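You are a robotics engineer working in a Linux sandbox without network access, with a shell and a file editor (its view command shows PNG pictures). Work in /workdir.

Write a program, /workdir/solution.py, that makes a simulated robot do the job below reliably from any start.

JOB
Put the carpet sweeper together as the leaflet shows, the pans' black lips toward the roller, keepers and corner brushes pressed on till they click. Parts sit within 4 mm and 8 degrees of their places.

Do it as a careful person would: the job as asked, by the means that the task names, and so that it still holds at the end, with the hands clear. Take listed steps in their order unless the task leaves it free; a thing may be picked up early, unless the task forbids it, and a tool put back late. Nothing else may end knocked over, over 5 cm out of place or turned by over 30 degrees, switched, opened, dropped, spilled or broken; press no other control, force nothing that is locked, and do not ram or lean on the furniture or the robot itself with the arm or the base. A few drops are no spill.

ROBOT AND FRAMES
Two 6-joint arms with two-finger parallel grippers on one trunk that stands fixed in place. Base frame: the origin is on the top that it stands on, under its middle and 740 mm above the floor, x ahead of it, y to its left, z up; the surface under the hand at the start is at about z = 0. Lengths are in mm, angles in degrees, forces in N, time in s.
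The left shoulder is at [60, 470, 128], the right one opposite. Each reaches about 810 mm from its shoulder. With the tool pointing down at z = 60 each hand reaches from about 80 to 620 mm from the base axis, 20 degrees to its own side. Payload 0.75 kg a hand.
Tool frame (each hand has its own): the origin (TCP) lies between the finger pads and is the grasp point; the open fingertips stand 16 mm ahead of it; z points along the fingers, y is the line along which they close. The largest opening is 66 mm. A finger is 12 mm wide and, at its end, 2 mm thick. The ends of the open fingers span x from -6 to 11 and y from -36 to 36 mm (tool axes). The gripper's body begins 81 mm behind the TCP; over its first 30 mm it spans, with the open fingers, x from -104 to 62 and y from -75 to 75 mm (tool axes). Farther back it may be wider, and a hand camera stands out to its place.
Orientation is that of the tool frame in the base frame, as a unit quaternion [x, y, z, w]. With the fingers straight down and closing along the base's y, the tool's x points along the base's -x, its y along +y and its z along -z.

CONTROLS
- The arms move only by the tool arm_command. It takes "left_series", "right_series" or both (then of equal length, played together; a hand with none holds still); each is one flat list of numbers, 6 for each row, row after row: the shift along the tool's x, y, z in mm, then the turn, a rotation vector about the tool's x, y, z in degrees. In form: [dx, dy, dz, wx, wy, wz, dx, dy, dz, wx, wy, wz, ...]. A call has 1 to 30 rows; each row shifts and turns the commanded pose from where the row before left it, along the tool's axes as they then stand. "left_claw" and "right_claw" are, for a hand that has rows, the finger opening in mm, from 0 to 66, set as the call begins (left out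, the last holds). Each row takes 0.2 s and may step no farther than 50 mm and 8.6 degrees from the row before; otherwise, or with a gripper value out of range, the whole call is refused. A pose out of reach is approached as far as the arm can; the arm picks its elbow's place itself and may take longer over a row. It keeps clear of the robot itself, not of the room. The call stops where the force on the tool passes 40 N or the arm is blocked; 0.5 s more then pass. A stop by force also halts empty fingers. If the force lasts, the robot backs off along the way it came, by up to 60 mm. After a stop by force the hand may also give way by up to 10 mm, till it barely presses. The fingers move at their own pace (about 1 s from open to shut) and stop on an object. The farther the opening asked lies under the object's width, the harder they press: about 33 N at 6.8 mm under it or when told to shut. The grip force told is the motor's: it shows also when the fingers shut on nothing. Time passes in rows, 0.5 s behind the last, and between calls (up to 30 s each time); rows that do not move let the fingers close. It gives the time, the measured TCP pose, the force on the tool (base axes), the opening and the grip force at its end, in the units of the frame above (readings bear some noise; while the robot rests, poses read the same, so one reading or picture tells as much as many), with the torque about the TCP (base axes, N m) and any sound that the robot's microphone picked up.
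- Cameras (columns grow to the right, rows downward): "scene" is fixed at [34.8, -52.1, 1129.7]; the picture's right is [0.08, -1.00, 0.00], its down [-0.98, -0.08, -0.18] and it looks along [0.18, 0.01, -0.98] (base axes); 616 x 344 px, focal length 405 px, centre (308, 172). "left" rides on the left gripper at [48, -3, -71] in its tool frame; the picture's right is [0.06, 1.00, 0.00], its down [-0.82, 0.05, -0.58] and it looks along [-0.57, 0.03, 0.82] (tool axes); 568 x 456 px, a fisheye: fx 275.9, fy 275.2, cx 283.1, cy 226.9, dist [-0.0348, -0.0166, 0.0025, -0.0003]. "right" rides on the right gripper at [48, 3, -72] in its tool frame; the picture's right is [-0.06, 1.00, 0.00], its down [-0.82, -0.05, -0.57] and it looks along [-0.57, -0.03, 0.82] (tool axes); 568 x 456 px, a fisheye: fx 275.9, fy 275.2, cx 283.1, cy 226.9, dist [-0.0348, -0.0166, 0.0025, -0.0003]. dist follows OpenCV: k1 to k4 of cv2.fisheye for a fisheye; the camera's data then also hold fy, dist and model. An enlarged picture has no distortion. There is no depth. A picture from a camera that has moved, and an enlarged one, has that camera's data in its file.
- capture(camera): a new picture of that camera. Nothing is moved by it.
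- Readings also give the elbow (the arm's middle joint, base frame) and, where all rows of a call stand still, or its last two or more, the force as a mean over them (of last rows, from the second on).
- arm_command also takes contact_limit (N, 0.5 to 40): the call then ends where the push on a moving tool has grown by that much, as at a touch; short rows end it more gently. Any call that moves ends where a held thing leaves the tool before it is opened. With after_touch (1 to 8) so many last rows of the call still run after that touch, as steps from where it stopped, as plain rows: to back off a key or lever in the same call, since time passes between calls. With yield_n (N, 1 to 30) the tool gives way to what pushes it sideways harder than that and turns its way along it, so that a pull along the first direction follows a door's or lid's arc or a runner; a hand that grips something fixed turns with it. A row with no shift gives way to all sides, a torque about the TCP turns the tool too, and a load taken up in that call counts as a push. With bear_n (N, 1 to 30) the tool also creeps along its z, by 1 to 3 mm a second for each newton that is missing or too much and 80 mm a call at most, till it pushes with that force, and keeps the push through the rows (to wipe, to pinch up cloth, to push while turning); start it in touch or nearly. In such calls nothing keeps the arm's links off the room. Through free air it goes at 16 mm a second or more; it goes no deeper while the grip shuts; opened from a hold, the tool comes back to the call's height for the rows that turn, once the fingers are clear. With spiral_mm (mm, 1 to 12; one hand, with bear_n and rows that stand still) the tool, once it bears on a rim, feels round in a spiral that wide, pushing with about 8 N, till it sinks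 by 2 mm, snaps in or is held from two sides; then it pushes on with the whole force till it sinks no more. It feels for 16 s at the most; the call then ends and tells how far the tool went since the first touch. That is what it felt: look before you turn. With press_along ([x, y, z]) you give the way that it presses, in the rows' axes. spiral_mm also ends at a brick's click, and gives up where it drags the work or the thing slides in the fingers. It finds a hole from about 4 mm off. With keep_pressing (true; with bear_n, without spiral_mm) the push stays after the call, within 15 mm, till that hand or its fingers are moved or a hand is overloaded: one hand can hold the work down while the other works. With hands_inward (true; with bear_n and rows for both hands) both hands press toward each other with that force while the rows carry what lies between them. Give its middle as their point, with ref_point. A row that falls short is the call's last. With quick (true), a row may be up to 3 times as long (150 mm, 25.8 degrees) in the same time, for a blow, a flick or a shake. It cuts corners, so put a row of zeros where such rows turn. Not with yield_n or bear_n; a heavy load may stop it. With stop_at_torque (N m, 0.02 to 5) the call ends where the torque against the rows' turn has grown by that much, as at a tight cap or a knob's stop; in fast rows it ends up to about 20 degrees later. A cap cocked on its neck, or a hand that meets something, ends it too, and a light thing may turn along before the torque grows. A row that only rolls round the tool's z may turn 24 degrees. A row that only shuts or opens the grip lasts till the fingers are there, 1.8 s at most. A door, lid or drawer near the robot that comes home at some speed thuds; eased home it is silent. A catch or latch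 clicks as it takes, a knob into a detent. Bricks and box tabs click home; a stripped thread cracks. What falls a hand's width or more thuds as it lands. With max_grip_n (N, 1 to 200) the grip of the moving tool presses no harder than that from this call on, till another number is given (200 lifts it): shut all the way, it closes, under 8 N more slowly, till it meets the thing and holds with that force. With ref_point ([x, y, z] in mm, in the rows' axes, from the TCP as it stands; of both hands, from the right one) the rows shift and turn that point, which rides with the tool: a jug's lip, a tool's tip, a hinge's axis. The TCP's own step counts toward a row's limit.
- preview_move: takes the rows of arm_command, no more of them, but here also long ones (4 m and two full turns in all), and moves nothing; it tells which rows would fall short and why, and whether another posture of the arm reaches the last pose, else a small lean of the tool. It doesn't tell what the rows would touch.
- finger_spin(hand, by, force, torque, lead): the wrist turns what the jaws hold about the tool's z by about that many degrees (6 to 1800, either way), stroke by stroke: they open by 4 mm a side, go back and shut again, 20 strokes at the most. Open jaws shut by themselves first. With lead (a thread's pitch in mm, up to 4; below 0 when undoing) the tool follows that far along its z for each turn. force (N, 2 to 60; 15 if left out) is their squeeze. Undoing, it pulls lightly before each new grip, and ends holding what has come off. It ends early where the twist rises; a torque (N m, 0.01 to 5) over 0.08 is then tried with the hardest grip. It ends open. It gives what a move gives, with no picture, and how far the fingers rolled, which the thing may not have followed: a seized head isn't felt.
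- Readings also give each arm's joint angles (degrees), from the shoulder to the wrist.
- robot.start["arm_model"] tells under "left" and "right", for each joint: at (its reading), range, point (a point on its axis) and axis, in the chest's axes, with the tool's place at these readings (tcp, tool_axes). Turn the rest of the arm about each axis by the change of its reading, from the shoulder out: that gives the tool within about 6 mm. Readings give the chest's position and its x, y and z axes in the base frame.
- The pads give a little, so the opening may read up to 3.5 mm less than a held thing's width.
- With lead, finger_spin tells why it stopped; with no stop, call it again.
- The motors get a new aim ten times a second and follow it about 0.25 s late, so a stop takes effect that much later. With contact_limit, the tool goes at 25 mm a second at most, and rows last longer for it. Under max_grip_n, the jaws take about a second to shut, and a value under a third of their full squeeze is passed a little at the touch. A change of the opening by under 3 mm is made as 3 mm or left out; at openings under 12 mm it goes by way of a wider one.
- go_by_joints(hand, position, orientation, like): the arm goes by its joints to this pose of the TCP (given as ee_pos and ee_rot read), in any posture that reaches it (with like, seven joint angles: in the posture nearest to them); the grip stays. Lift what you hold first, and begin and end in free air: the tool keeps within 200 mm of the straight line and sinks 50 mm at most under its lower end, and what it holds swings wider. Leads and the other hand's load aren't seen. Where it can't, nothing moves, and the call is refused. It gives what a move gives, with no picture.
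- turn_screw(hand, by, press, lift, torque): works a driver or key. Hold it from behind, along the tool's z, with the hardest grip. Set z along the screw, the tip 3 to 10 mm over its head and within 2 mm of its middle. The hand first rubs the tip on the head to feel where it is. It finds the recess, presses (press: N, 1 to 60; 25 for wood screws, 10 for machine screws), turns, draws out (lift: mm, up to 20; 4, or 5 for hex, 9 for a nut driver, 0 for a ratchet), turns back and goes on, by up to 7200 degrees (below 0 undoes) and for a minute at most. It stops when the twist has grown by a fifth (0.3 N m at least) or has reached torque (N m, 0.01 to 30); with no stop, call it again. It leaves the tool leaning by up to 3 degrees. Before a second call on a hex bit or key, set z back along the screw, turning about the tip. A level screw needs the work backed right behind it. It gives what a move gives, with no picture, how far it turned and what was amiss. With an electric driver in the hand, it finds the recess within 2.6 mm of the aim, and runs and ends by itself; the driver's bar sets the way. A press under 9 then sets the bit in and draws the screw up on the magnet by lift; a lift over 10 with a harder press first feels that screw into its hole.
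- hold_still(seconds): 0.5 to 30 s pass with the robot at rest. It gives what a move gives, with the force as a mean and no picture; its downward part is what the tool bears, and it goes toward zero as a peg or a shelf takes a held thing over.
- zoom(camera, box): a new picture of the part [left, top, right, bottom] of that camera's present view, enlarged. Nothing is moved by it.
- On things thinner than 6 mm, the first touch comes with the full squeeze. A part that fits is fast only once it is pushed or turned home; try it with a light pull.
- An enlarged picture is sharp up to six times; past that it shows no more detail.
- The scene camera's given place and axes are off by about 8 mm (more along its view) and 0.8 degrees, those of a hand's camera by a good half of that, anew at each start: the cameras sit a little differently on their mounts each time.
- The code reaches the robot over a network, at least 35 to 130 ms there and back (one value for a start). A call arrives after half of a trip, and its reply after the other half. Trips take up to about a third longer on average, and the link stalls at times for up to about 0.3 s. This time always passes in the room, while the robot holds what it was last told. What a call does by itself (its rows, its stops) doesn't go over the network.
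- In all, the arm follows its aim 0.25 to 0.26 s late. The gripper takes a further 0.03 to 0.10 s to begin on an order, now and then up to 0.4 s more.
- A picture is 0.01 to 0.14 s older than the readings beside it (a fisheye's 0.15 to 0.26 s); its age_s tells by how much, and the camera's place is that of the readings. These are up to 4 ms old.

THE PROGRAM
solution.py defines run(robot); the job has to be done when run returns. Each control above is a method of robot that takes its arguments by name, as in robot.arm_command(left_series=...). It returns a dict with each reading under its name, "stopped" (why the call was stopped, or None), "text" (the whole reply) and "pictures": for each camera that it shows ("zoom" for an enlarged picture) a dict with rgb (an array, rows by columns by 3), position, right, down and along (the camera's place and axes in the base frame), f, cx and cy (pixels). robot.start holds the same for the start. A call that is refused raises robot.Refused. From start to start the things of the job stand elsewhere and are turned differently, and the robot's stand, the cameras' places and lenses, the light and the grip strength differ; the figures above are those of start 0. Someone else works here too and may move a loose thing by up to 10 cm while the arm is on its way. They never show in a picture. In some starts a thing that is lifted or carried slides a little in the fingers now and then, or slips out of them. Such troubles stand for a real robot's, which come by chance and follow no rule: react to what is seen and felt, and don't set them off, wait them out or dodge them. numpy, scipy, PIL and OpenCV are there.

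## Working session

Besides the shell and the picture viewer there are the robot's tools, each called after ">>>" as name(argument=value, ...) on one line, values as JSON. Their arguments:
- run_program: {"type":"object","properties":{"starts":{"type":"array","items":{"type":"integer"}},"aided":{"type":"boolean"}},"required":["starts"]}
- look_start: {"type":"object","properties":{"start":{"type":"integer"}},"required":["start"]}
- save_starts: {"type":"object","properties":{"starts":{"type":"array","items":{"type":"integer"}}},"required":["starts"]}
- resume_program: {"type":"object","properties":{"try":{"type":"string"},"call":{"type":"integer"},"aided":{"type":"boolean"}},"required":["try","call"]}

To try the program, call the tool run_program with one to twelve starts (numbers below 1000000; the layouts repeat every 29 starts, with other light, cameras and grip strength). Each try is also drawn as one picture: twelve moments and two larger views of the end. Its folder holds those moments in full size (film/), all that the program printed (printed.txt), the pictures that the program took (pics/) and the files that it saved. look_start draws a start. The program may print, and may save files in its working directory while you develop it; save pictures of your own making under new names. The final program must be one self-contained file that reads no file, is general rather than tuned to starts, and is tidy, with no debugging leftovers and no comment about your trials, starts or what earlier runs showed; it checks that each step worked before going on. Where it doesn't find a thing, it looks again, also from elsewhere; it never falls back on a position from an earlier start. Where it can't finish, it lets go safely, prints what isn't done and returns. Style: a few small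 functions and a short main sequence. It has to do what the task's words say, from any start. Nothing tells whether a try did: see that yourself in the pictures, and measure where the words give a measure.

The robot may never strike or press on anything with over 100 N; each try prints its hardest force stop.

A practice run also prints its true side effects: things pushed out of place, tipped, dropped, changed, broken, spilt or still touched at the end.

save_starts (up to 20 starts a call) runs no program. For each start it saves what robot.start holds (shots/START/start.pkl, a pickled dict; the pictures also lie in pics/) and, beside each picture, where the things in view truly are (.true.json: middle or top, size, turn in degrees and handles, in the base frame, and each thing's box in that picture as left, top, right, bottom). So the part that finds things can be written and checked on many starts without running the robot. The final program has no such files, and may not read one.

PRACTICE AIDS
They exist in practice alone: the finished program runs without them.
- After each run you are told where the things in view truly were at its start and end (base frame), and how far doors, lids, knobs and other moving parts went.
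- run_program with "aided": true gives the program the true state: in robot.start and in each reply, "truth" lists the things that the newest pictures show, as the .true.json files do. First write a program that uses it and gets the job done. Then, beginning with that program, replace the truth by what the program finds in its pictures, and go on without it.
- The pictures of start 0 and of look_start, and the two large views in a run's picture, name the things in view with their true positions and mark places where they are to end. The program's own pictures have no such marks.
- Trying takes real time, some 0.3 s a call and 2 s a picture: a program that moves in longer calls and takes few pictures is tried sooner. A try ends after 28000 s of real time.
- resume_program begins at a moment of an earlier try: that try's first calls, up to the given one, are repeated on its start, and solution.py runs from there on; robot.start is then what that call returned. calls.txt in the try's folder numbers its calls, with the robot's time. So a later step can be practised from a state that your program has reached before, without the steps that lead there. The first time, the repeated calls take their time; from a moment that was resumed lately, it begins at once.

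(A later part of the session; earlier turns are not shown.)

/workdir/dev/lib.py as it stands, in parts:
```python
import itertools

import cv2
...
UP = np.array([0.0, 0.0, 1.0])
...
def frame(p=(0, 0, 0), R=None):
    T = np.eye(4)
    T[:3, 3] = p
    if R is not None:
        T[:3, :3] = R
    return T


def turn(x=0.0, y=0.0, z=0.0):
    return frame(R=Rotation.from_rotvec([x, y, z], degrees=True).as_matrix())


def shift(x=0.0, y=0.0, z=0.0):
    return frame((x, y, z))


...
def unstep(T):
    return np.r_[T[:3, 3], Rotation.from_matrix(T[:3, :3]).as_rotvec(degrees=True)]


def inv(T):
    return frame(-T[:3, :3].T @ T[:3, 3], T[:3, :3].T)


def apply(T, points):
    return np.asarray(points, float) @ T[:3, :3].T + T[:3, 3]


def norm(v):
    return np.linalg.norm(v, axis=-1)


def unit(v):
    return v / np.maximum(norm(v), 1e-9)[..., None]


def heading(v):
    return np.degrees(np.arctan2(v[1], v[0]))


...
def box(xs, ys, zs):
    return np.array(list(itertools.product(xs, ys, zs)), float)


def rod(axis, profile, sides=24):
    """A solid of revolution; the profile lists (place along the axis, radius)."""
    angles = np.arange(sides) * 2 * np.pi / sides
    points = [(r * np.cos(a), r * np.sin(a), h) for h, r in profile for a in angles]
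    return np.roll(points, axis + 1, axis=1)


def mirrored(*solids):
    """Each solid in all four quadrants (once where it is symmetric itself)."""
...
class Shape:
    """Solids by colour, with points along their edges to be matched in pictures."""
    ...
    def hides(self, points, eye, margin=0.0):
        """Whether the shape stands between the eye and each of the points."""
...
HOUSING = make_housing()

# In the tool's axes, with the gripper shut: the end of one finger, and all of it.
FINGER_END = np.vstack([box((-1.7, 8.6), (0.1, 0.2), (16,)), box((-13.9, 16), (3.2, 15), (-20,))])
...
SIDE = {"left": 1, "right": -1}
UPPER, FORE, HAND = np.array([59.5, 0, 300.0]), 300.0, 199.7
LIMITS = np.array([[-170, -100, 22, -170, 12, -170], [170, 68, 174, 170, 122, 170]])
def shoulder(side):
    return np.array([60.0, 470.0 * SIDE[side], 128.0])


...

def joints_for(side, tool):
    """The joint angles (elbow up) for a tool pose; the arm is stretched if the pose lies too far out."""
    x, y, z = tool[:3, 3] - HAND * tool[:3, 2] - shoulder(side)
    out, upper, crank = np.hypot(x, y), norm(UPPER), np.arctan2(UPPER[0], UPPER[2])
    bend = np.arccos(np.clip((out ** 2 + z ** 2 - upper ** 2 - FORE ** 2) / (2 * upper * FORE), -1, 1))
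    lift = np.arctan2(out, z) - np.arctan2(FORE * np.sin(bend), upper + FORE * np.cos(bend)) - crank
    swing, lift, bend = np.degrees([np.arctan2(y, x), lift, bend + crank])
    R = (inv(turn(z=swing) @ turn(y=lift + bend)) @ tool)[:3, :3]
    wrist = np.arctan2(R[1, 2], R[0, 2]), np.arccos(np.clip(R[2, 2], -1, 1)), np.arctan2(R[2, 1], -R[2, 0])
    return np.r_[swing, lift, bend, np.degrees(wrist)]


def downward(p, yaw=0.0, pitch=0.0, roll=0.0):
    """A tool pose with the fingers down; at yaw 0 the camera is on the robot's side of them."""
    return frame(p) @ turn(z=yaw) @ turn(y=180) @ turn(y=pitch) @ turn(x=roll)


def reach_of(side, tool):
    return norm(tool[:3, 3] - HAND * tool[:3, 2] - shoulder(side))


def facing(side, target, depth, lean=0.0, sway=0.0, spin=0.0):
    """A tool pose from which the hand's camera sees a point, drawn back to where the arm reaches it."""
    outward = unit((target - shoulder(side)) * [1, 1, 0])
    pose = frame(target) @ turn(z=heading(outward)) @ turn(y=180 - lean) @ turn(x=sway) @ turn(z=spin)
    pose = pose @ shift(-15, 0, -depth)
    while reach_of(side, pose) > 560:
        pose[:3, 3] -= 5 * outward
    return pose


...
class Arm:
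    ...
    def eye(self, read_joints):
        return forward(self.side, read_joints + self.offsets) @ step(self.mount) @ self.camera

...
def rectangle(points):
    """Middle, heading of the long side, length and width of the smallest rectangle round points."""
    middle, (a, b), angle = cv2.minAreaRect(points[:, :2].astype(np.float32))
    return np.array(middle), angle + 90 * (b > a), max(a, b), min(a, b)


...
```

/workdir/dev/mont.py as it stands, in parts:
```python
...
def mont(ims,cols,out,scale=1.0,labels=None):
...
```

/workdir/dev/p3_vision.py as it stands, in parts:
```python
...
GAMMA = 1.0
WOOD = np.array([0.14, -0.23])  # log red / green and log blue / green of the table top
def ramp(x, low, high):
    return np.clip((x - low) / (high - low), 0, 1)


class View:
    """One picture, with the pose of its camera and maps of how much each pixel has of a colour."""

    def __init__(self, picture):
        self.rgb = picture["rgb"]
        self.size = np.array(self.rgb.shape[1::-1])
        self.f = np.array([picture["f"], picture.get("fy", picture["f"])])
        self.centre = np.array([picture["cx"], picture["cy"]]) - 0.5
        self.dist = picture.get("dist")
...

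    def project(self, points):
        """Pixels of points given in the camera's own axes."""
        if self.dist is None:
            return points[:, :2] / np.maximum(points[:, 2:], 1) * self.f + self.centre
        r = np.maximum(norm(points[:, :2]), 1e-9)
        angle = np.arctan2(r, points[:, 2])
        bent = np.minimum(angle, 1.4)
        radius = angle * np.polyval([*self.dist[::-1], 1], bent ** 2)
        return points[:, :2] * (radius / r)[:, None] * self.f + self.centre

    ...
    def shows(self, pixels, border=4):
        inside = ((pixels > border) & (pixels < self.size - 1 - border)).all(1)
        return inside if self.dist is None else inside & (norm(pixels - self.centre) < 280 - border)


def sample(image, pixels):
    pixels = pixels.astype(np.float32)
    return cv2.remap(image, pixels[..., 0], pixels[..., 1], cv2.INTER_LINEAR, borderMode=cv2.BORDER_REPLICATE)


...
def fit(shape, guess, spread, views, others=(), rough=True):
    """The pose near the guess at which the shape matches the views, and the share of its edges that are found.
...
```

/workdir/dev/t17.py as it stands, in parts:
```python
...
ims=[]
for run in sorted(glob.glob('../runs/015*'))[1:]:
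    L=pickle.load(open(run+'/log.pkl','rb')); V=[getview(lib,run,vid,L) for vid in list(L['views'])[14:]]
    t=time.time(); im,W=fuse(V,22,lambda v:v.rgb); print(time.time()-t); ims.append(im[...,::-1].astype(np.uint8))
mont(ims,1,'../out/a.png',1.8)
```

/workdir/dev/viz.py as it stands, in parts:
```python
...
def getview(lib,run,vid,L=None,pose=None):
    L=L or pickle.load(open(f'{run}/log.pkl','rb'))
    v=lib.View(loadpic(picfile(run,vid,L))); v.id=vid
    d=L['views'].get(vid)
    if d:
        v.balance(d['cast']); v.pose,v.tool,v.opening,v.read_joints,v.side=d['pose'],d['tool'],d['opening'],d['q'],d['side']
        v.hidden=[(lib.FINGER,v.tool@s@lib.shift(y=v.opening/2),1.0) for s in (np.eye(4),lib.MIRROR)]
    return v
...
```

View /workdir/out/a.png

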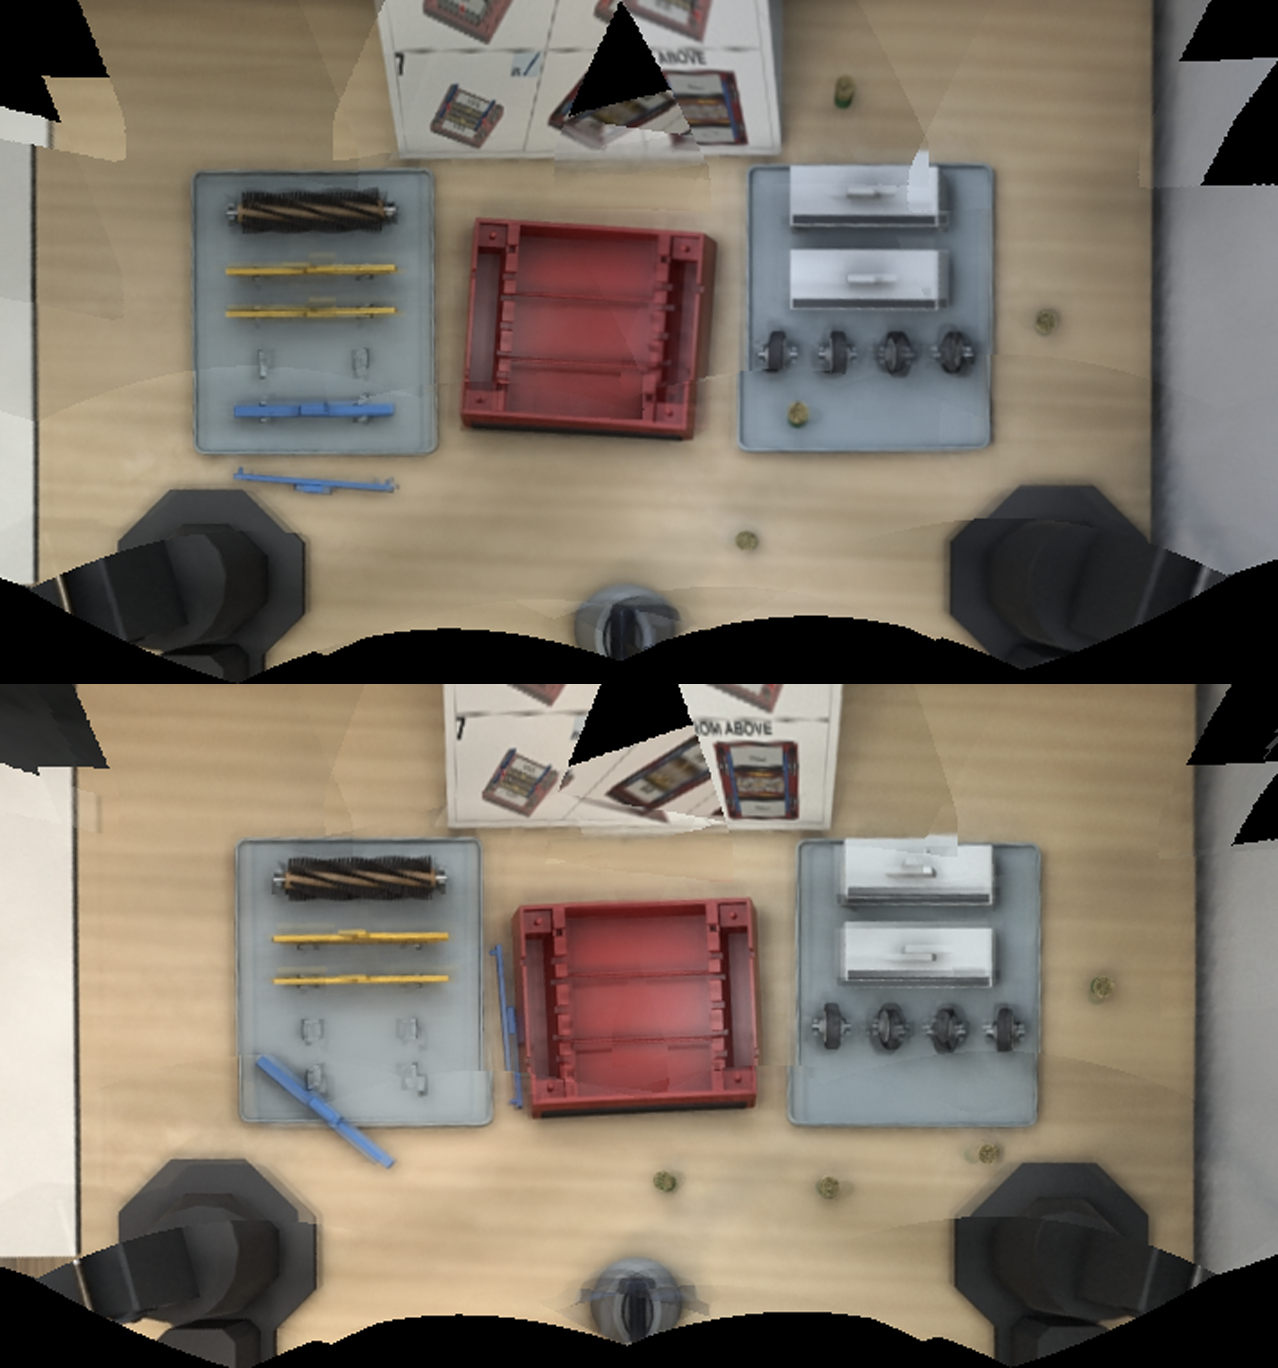

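```bash
cd /workdir; python3 - <<'E'
s=open('dev/p2_shapes.py').read()
s=s[:s.index('# In the tool')]
s+='''# The robot's mast and the feet of its arms.
FIXTURES = [rod(2, [(0, radius), (height, radius)]) + [x, y, 0] for x, y, radius, height in (
    (0, 0, 48, 25), (0, 0, 28, 900), (60, 470, 108, 25), (60, 470, 78, 200), (60, -470, 108, 25), (60, -470, 78, 200))]

# In the tool's axes, with the gripper shut: the end of one finger, all of it, and the body with its camera.
FINGER_END = np.vstack([box((-1.7, 8.6), (0.1, 0.2), (16,)), box((-13.9, 16), (3.2, 15), (-20,))])
FINGER = Shape(6.0, dark=[np.vstack([FINGER_END, box((-26, 33), (4, 29), (-55,))])])
BODY = Shape(30.0, dark=[box((-22, 27), (-80, 80), (-107, -76)), box((38, 66), (-14, 14), (-100, -71)),
                         box((-120, -60), (-30, 30), (-150, -100))])
FINGERTIPS = np.array([3.5, 0, 16])
MIRROR = np.diag([1.0, -1.0, 1.0, 1.0])
OPEN = 66.0


def hand_points(opening):
    finger = np.vstack([FINGER.p, FINGER_END]) + [0, opening / 2, 0]
    return np.vstack([finger, finger * [1, -1, 1], BODY.p, *BODY.solids])


Grip = collections.namedtuple("Grip", "tool width cost")


def grips(across, width, height, slides=(0,), leans=range(-50, 51, 10), cost=0.0):
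    """Ways to hold a part from above between two faces that look along its x or y, the fingertips at a height.

    The hand may lean about the line of its jaws, and slide towards its camera."""
    first = 90 if across == "x" else 0
    return [Grip(turn(z=yaw) @ turn(y=180) @ shift(slide, 0, -height - 5 * abs(np.sin(np.radians(lean))))
                 @ turn(y=lean) @ shift(*-FINGERTIPS), width, cost)
            for yaw in (first, first + 180) for slide in slides for lean in leans]


@dataclasses.dataclass(eq=False)
class Kind:
    """A kind of part. Its origin is its middle, its long side lies along y, and z is up when it is fitted."""
    name: str
    shape: Shape
    colour: str  # the colour, length and width of the patch that it makes from above
    length: tuple
    width: tuple
    seats: list  # where it belongs, in the housing's axes
    depth: float  # how far above its seat it first meets the housing
    grips: list
    rests: list  # how it may stand or lie
    round_about: int = None  # the axis about which it is round
    reversible: bool = True  # whether a half turn about z leaves it the same
    stands: bool = True  # whether it stays upright on a table
    studs: tuple = ()  # where to press on it to make it click

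    def __post_init__(self):
        self.turns = np.array([turn(z=a) for a in (0, 180)[:1 + self.reversible]])
        self.free = np.ones(3)
        if self.round_about:
            self.free[self.round_about] = 0.02
            spins = [turn(*a * np.eye(3)[self.round_about]) for a in range(0, 360, 15)]
            self.turns = np.array([a @ b for a in self.turns for b in spins])
        self.rests = [shift(z=-apply(r, np.vstack(self.shape.solids))[:, 2].min()) @ r for r in self.rests]

    def spread(self, pose, flat, high, tilt, yaw):
        """How far a pose may be off, turned from the table's axes into the part's."""
        up = pose[2, :3] ** 2
        return np.r_[flat + (high - flat) * up, (tilt + (yaw - tilt) * up) * self.free]


UPRIGHT, ON_SIDES, CORNERS = [np.eye(4)], [turn(y=90), turn(y=-90)], list(itertools.product((1, -1), (-1, 1)))

ROLLER = Kind(
    "roller", Shape(steel=[rod(1, [(-81.5, 10), (81.5, 10)]), rod(1, [(-95, 3), (95, 3)], 12)],
                    dark=[rod(1, [(-78.5, 20.7), (78.5, 20.7)])]),
    "dark", (140, 215), (28, 65), [shift(z=37.8)], 9.2, grips("x", 42, -9, slides=(28,)), UPRIGHT, round_about=1)
COMB = Kind(
    "comb", Shape(yellow=[box((-2.5, 2.5), (-95, 95), (-7.7, 9.2)), box((-2.5, 2.5), (-15, 15), (9.2, 24.5)),
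                          box((-1.75, 1.75), (-80, 80), (-24.5, -7.7))]),
    "yellow", (130, 230), (2, 65), [shift(x, 0, 33.3) for x in (30, -30)], 18.4,
    grips("x", 5, 12.5) + grips("y", 30, 15, leans=(-45, 45), cost=4), UPRIGHT + ON_SIDES, stands=False)
PAN = Kind(
    "pan", Shape(white=[box((-31, 31), (-82.5, 82.5), (8.5, 11.5)), box((-3.8, 3.8), (-24.5, 24.5), (11.5, 26)),
                        box((28, 31), (-82.5, 82.5), (-26, 8.5)), box((-31, 28), (79, 82.5), (-25, 8.5)),
                        box((-31, 28), (-82.5, -79), (-25, 8.5))],
                 dark=[box((-29.7, -20), (-80, 80), (11.5, 11.9))]),
    "white", (130, 215), (35, 85), [turn(z=a) @ shift(73, 0, 30) for a in (0, 180)], 40, grips("x", 7.6, 15),
    [turn(), turn(z=180)], reversible=False)
BRUSH = Kind(
    "corner brush", Shape(1.5, olive=[rod(2, [(-11.5, 11), (2.5, 11)]), rod(2, [(2.5, 10), (11.5, 11.3)])]),
    "olive", (14, 48), (11, 36), [shift(92.5 * x, 111 * y, 48.6) for x, y in CORNERS], 10.2, grips("x", 22, -2.5),
    UPRIGHT + [turn(z=a) @ turn(x=90) for a in range(0, 360, 45)], round_about=2, reversible=False,
    studs=[(0, 0, 11.5)])
WHEEL = Kind(
    "wheel", Shape(2.0, dark=[rod(1, [(-7, 23.5), (-5.5, 25), (5.5, 25), (7, 23.5)])],
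                   white=[rod(1, [(-7.5, 17), (7.5, 17)]), rod(1, [(-13.5, 5), (-11.5, 7), (11.5, 7), (13.5, 5)], 12)],
                   steel=[rod(1, [(-21, 3), (21, 3)], 12)]),
    "dark", (35, 75), (8, 62), [shift(52 * x, 111 * y, 36) for x, y in CORNERS], 15,
    grips("y", 14, 13, leans=(0,)) + grips("x", 50, -4, cost=3),
    [turn(z=90), turn()] + [turn(z=a) @ turn(x=56) for a in range(0, 360, 45)], round_about=1)
KEEPER = Kind(
    "keeper", Shape(blue=[box((-6, 6), (-88, 88), (-2.1, 2.8)), box((-5.75, 5.75), (-16, 16), (2.8, 11.5))]
                    + mirrored(rod(2, [(-11.5, 2.9), (-2.1, 2.9)], 12) + [0, 80, 0])),
    "blue", (110, 220), (4, 42), [shift(0, y, 46.1) @ turn(z=90) for y in (90, -90)], 9.4,
    grips("x", 11.5, 4) + [g._replace(tool=shift(z=7.5) @ g.tool) for g in grips(
        "y", 32, -3, leans=(-90, -45, 45, 90), cost=2)], UPRIGHT + ON_SIDES, studs=[(0, y, 2.8) for y in (-76, 76)])
KINDS = [ROLLER, COMB, PAN, BRUSH, WHEEL, KEEPER]  # in the leaflet's order
'''
open('dev/p2_shapes.py','w').write(s)

s=open('dev/p1_geom.py').read()
s=s.replace("import itertools\n","import collections\nimport dataclasses\nimport itertools\n")
open('dev/p1_geom.py','w').write(s)

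s=open('dev/p3_vision.py').read()
a=s.index('class View:'); b=s.index('    def project(')
s=s[:a]+'''class Picture:
    """Maps of how much each pixel has of a colour; the table's wood tells the colour cast."""

    def __init__(self, rgb):
        self.smooth = cv2.GaussianBlur(rgb.astype(np.float32), (0, 0), 0.8)
        log = np.log(self.smooth + 4)
        a, b, self.light = log[..., 0] - log[..., 1], log[..., 2] - log[..., 1], log[..., 1]
        wood = (self.light > 4.6) & (self.smooth.max(2) < 250) & (a > 0) & (a < 0.3) & (b < -0.12) & (b > -0.45)
        self.a, self.b, self.cast, self.maps, self.wood_share = a, b, np.zeros(2), {}, wood.mean()
        if wood.any():
            self.balance(np.array([np.median(a[wood]), np.median(b[wood])]) - WOOD)

    def balance(self, cast):
        self.a += self.cast[0] - cast[0]
        self.b += self.cast[1] - cast[1]
        self.cast = cast

    def colour(self, name):
        if name not in self.maps:
            self.maps[name] = self.colour_map(name).astype(np.float32)
        return self.maps[name]

    def colour_map(self, name):
        a, b, light = self.a, self.b, self.light
        if name == "red":
            return ramp(a + 0.6 * b, 0.08, 0.3)
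        if name == "yellow":
            return ramp(-b - 0.8 * a, 0.2, 0.4) * ramp(light, 4.0, 4.5) * ramp(a, -0.15, -0.05)
        if name == "blue":
            return ramp(b - a, 0.3, 0.6)
        if name == "olive":
            return ramp(-b - 1.5 * a, 0.12, 0.32) * ramp(-b, 0, 0.1)
        if name == "white":
            return ramp(light, 4.6, 5.5) * ramp(np.hypot(a, b), 0.2, 0.1)
        if name == "wood":
            return ramp(np.hypot(a - WOOD[0], b - WOOD[1]), 0.16, 0.08) * ramp(light, 4.2, 4.6)
        return ramp(light, 4.7, 3.9) * ramp(a, 0.5, 0.25)


class View(Picture):
    """A picture with its camera; `hidden` lists what is known to stand in the way."""

    def __init__(self, picture):
        super().__init__(picture["rgb"])
        self.rgb, self.tone, self.hidden = picture["rgb"], (self.smooth + 25) ** GAMMA / GAMMA, []
        self.size = np.array(self.rgb.shape[1::-1])
        self.f = np.array([picture["f"], picture.get("fy", picture["f"])])
        self.centre = np.array([picture["cx"], picture["cy"]]) - 0.5
        self.dist = picture.get("dist")
        u, _, v = np.linalg.svd(np.array([picture["right"], picture["down"], picture["along"]]).T)
        self.pose = frame(picture["position"], u @ v)

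'''+s[b:]
open('dev/p3_vision.py','w').write(s)

s=open('dev/p4_kin.py').read()
a=s.index('def joints_for'); b=s.index('def downward')
s=s[:a]+'''def wrist_from_shoulder(side, tools):
    return tools[..., :3, 3] - HAND * tools[..., :3, 2] - shoulder(side)


def joints_for(side, tools):
    """The joint angles (elbow up) for tool poses; the arm is stretched if a pose lies too far out."""
    x, y, z = np.moveaxis(wrist_from_shoulder(side, tools), -1, 0)
    out, upper, crank = np.hypot(x, y), norm(UPPER), np.arctan2(UPPER[0], UPPER[2])
    bend = np.arccos(np.clip((out ** 2 + z ** 2 - upper ** 2 - FORE ** 2) / (2 * upper * FORE), -1, 1))
    slope = np.arctan2(out, z) - np.arctan2(FORE * np.sin(bend), upper + FORE * np.cos(bend)) + bend
    swing = np.arctan2(y, x)
    along = np.stack([np.cos(swing) * np.sin(slope), np.sin(swing) * np.sin(slope), np.cos(slope)], -1)
    across = np.stack([-np.sin(swing), np.cos(swing), 0 * swing], -1)
    R = np.stack([np.cross(across, along), across, along], -2) @ tools[..., :3, :3]
    return np.degrees(np.stack([swing, slope - bend - crank, bend + crank, np.arctan2(R[..., 1, 2], R[..., 0, 2]),
                                np.arccos(R[..., 2, 2].clip(-1, 1)), np.arctan2(R[..., 2, 1], -R[..., 2, 0])], -1))


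def strain(side, tools):
    """How ill an arm is suited to work at tool poses: 0 is easy, 100 and more is out of the question."""
    q = joints_for(side, tools)
    reach = norm(wrist_from_shoulder(side, tools) + 40 * UP)
    elbow = UPPER[0] * np.cos(np.radians(q[..., 1])) + UPPER[2] * np.sin(np.radians(q[..., 1]))
    overhang = np.maximum(elbow * np.sin(np.radians(q[..., 0])) * SIDE[side], -elbow / 2) * (elbow < 0)
    room = np.minimum(q - LIMITS[0], LIMITS[1] - q).min(-1)
    return (3 * ramp(reach, 520, 590) ** 2 + ramp(room, 20, 5) + ramp(overhang, 0, 50)
            + 100 * ((reach > 590) | (room < 5) | (overhang > 50)))


def within_reach(side, tool, reach=580):
    """The pose, drawn back towards the shoulder as far as the arm needs it."""
    while norm(wrist := wrist_from_shoulder(side, tool)) > reach:
        tool = shift(*-3 * unit(wrist[:2])) @ tool
    return tool


'''+s[b:s.index('def reach_of')]+'''def facing(side, target, depth, lean=0.0, sway=0.0, spin=0.0):
    """A tool pose from which the hand's camera sees a point."""
    pose = frame(target) @ turn(z=heading(target - shoulder(side))) @ turn(y=180 - lean) @ turn(x=sway) @ turn(z=spin)
    return within_reach(side, pose @ shift(-15, 0, -depth), 560)
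'''
open('dev/p4_kin.py','w').write(s)
E
cat > dev/p7_find.py <<'E'


# ---------------------------------------------------------------- finding the parts

CELL, CORNER, EXTENT = 2.0, np.array([-80.0, -740.0]), np.array([780.0, 1400.0])  # the mapped part of the table


@dataclasses.dataclass(eq=False)
class Part:
    kind: Kind
    pose: np.ndarray
    seat: int = None  # which of its kind's seats it has been fitted into


def from_above(views):
    """The views joined into one picture of the table from above, and which of its cells have been seen."""
    grid = np.stack(np.meshgrid(*(np.arange(a, a + b, CELL) for a, b in zip(CORNER, EXTENT)), [22.0], indexing="ij"), -1)
    points, total, weights = grid.reshape(-1, 3), 0, 1e-9
    for view in views:
        clear = np.ones(view.size[::-1], np.uint8)
        clear[int(0.66 * len(clear)):] = 0
        for shape, pose, _ in view.hidden:
            cv2.fillConvexPoly(clear, cv2.convexHull(view.pixels(apply(pose, shape.p)).astype(np.int32)), 0)
        pixels = view.pixels(points)
        weight = (unit(view.pose[:3, 3] - points)[:, 2] ** 10 * view.shows(pixels)).reshape(grid.shape[:2])
        pixels = pixels.reshape(*weight.shape, 2)
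        weight = (weight * sample(cv2.erode(clear, np.ones((11, 11))), pixels))[..., None]
        total = total + weight * sample(view.rgb, pixels) * np.exp([-view.cast[0], 0, -view.cast[1]])
        weights = weights + weight
    seen = weights[..., 0] > 0.002
    return Picture(np.where(seen[..., None], total / weights, 128)), seen


def patches(kind, top):
    """Poses on the table, y along the longer side, of patches that have the colour and size of a kind of part."""
    mask = cv2.morphologyEx((top.colour(kind.colour) > 0.5).astype(np.uint8), cv2.MORPH_CLOSE, np.ones((3, 3)))
    for contour in cv2.findContours(mask, cv2.RETR_EXTERNAL, cv2.CHAIN_APPROX_NONE)[0]:
        middle, angle, length, width = rectangle(CORNER + CELL * contour[:, 0, ::-1])
        if kind.length[0] < length + CELL < kind.length[1] and kind.width[0] < width + CELL < kind.width[1]:
            yield shift(*middle) @ turn(z=angle + 90)


def best_views(views, point, count=3):
    """The views that show a point from nearest."""
    def shown(view):
        clear = not any(s.hides(apply(inv(at), [point]), apply(inv(at), view.pose[:3, 3]), 5)[0]
                        for s, at, _ in view.hidden)
        return clear and view.shows(view.pixels([point]), 15)[0]
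    return sorted(filter(shown, views), key=lambda view: norm(view.pose[:3, 3] - point))[:count]


def likeness(kind, pose, views, others):
    """How well the part's outline in the views covers the pixels of its colour there (0 to 1)."""
    both = either = 1e-6
    for view in views:
        drawn, covered = np.zeros((2, *view.size[::-1]), np.uint8)
        for mask, things in ((drawn, [(kind.shape, pose, 0)]), (covered, view.hidden)):
            for shape, at, _ in things:
                for points in shape.solids:
                    hull = cv2.convexHull((8 * view.pixels(apply(at, points))).clip(-3e4, 3e4).astype(np.int32))
                    cv2.fillConvexPoly(mask, hull, 1, shift=3)
        near = (cv2.dilate(drawn, np.ones((13, 13))) > 0) & (covered == 0)
        colour, inside = view.colour(kind.colour)[near], drawn[near]
        both, either = both + (colour * inside).sum(), either + np.maximum(colour, inside).sum()
    return both / either


def recognise(kind, patch, views, others):
    """The pose in which a part of this kind best explains a patch, and how well it does."""
    views, best = best_views(views, patch[:3, 3] + 20 * UP), (patch, 0.0)
    for rest in kind.rests:
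        guess = shift(z=3) @ patch @ rest
        pose, share = fit(kind.shape, guess, kind.spread(guess, 6, 4, 1.5, 6), views, others)
        score = share * likeness(kind, pose, views, others)
        if DEBUG: print('    ', round(share,2), round(score/max(share,.01),2), unstep(pose).round())
        if score > best[1]:
            best = pose, score
    return best
DEBUG=0
E
cat > dev/t18.py <<'E'
import lib
from lib import *
from viz import *
import glob,time,sys
lib.DEBUG=0
ims=[]
for run in sorted(glob.glob('../runs/015*'))[1:]:
    L=pickle.load(open(run+'/log.pkl','rb')); V=[getview(lib,run,vid,L) for vid in list(L['views'])[14:]]
    top,seen=from_above(V); others=[(HOUSING,L['H'],1)]
    for k in KINDS:
        for p in patches(k,top):
            t=time.time(); T,q=recognise(k,p,V,others); print(k.name,p[:2,3].round(),unstep(T).round(),round(q,2),round(time.time()-t,1))
    for cs in (('olive','yellow','blue'),('white','dark','wood')): ims.append((np.dstack([top.colour(c) for c in cs])*255).astype(np.uint8)[::-1,::-1].copy())
mont(ims,2,'../out/a.png',1.1)
E
cd dev; ./build.sh; export OMP_NUM_THREADS=1 OPENBLAS_NUM_THREADS=1; python3 t18.py
```

```text
roller [464. 353.] [466. 350.  19.   0.  -0. 180.] 0.5 0.1
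comb [400. 355.] [ 399.  352.   26.    4.    0. -180.] 0.43 0.4
comb [354. 354.] [ 353.  352.   26.   -0.    0. -180.] 0.4 0.5
pan [ 498. -259.] [ 483. -253.   34.   -0.    6.   -0.] 0.23 0.5
pan [ 395. -258.] [ 400. -255.   20.   -0.   -5.   -0.] 0.26 0.4
corner brush [ 588. -236.] [ 598. -231.   17.   90.   -3.   -3.] 0.23 0.9
wheel [584. 204.] [572. 202.  21.   0.  -0. -33.] 0.09 2.1
wheel [ 309. -164.] [ 307. -157.   39.   -0.   -0.    0.] 0.21 1.9
wheel [ 308. -232.] [ 308. -221.   35.    0.   -0.   -1.] 0.22 1.5
wheel [ 309. -363.] [ 310. -357.   32.   -1.    0.   -0.] 0.41 1.4
wheel [ 308. -300.] [ 309. -294.   29.    3.   -0.    0.] 0.25 1.3
keeper [246. 352.] [ 243.  346.   31.   -0.   -1. -180.] 0.53 0.3
roller [483. 299.] [ 481.  302.   28.   -0.   -1. -180.] 0.54 0.2
comb [420. 300.] [ 417.  296.   30.    2.   -1. -180.] 0.55 0.6
comb [373. 299.] [ 371.  291.   30.    2.   -1. -179.] 0.55 0.6
pan [ 500. -314.] [ 490. -309.   33.    0.    7.   -0.] 0.31 0.4
pan [ 406. -317.] [ 401. -317.   30.    1.   -1.    0.] 0.33 0.4
pan [ 248. -290.] [ 245. -287.   23.   -2.   -3.    0.] 0.11 0.4
corner brush [146. -39.] [147. -37.  23.   1.  -1. 162.] 0.21 0.9
wheel [ 675. -636.] [ 673. -630.   27.   -0.    1.  176.] 0.15 0.7
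wheel [575.  -5.] [583. -15.  29.  53.  15.  28.] 0.11 1.9
wheel [ 317. -419.] [ 322. -416.   27.   -0.   -0.   -4.] 0.29 2.0
wheel [ 303. -352.] [ 322. -348.   33.   -0.   -1.  175.] 0.26 1.7
wheel [ 5. -7.] [  18.   -8.   29.   -1.  -84. -158.] 0.25 0.9
keeper [230. 344.] [229. 339.   5.  -2.   0. 140.] 0.64 0.4
```

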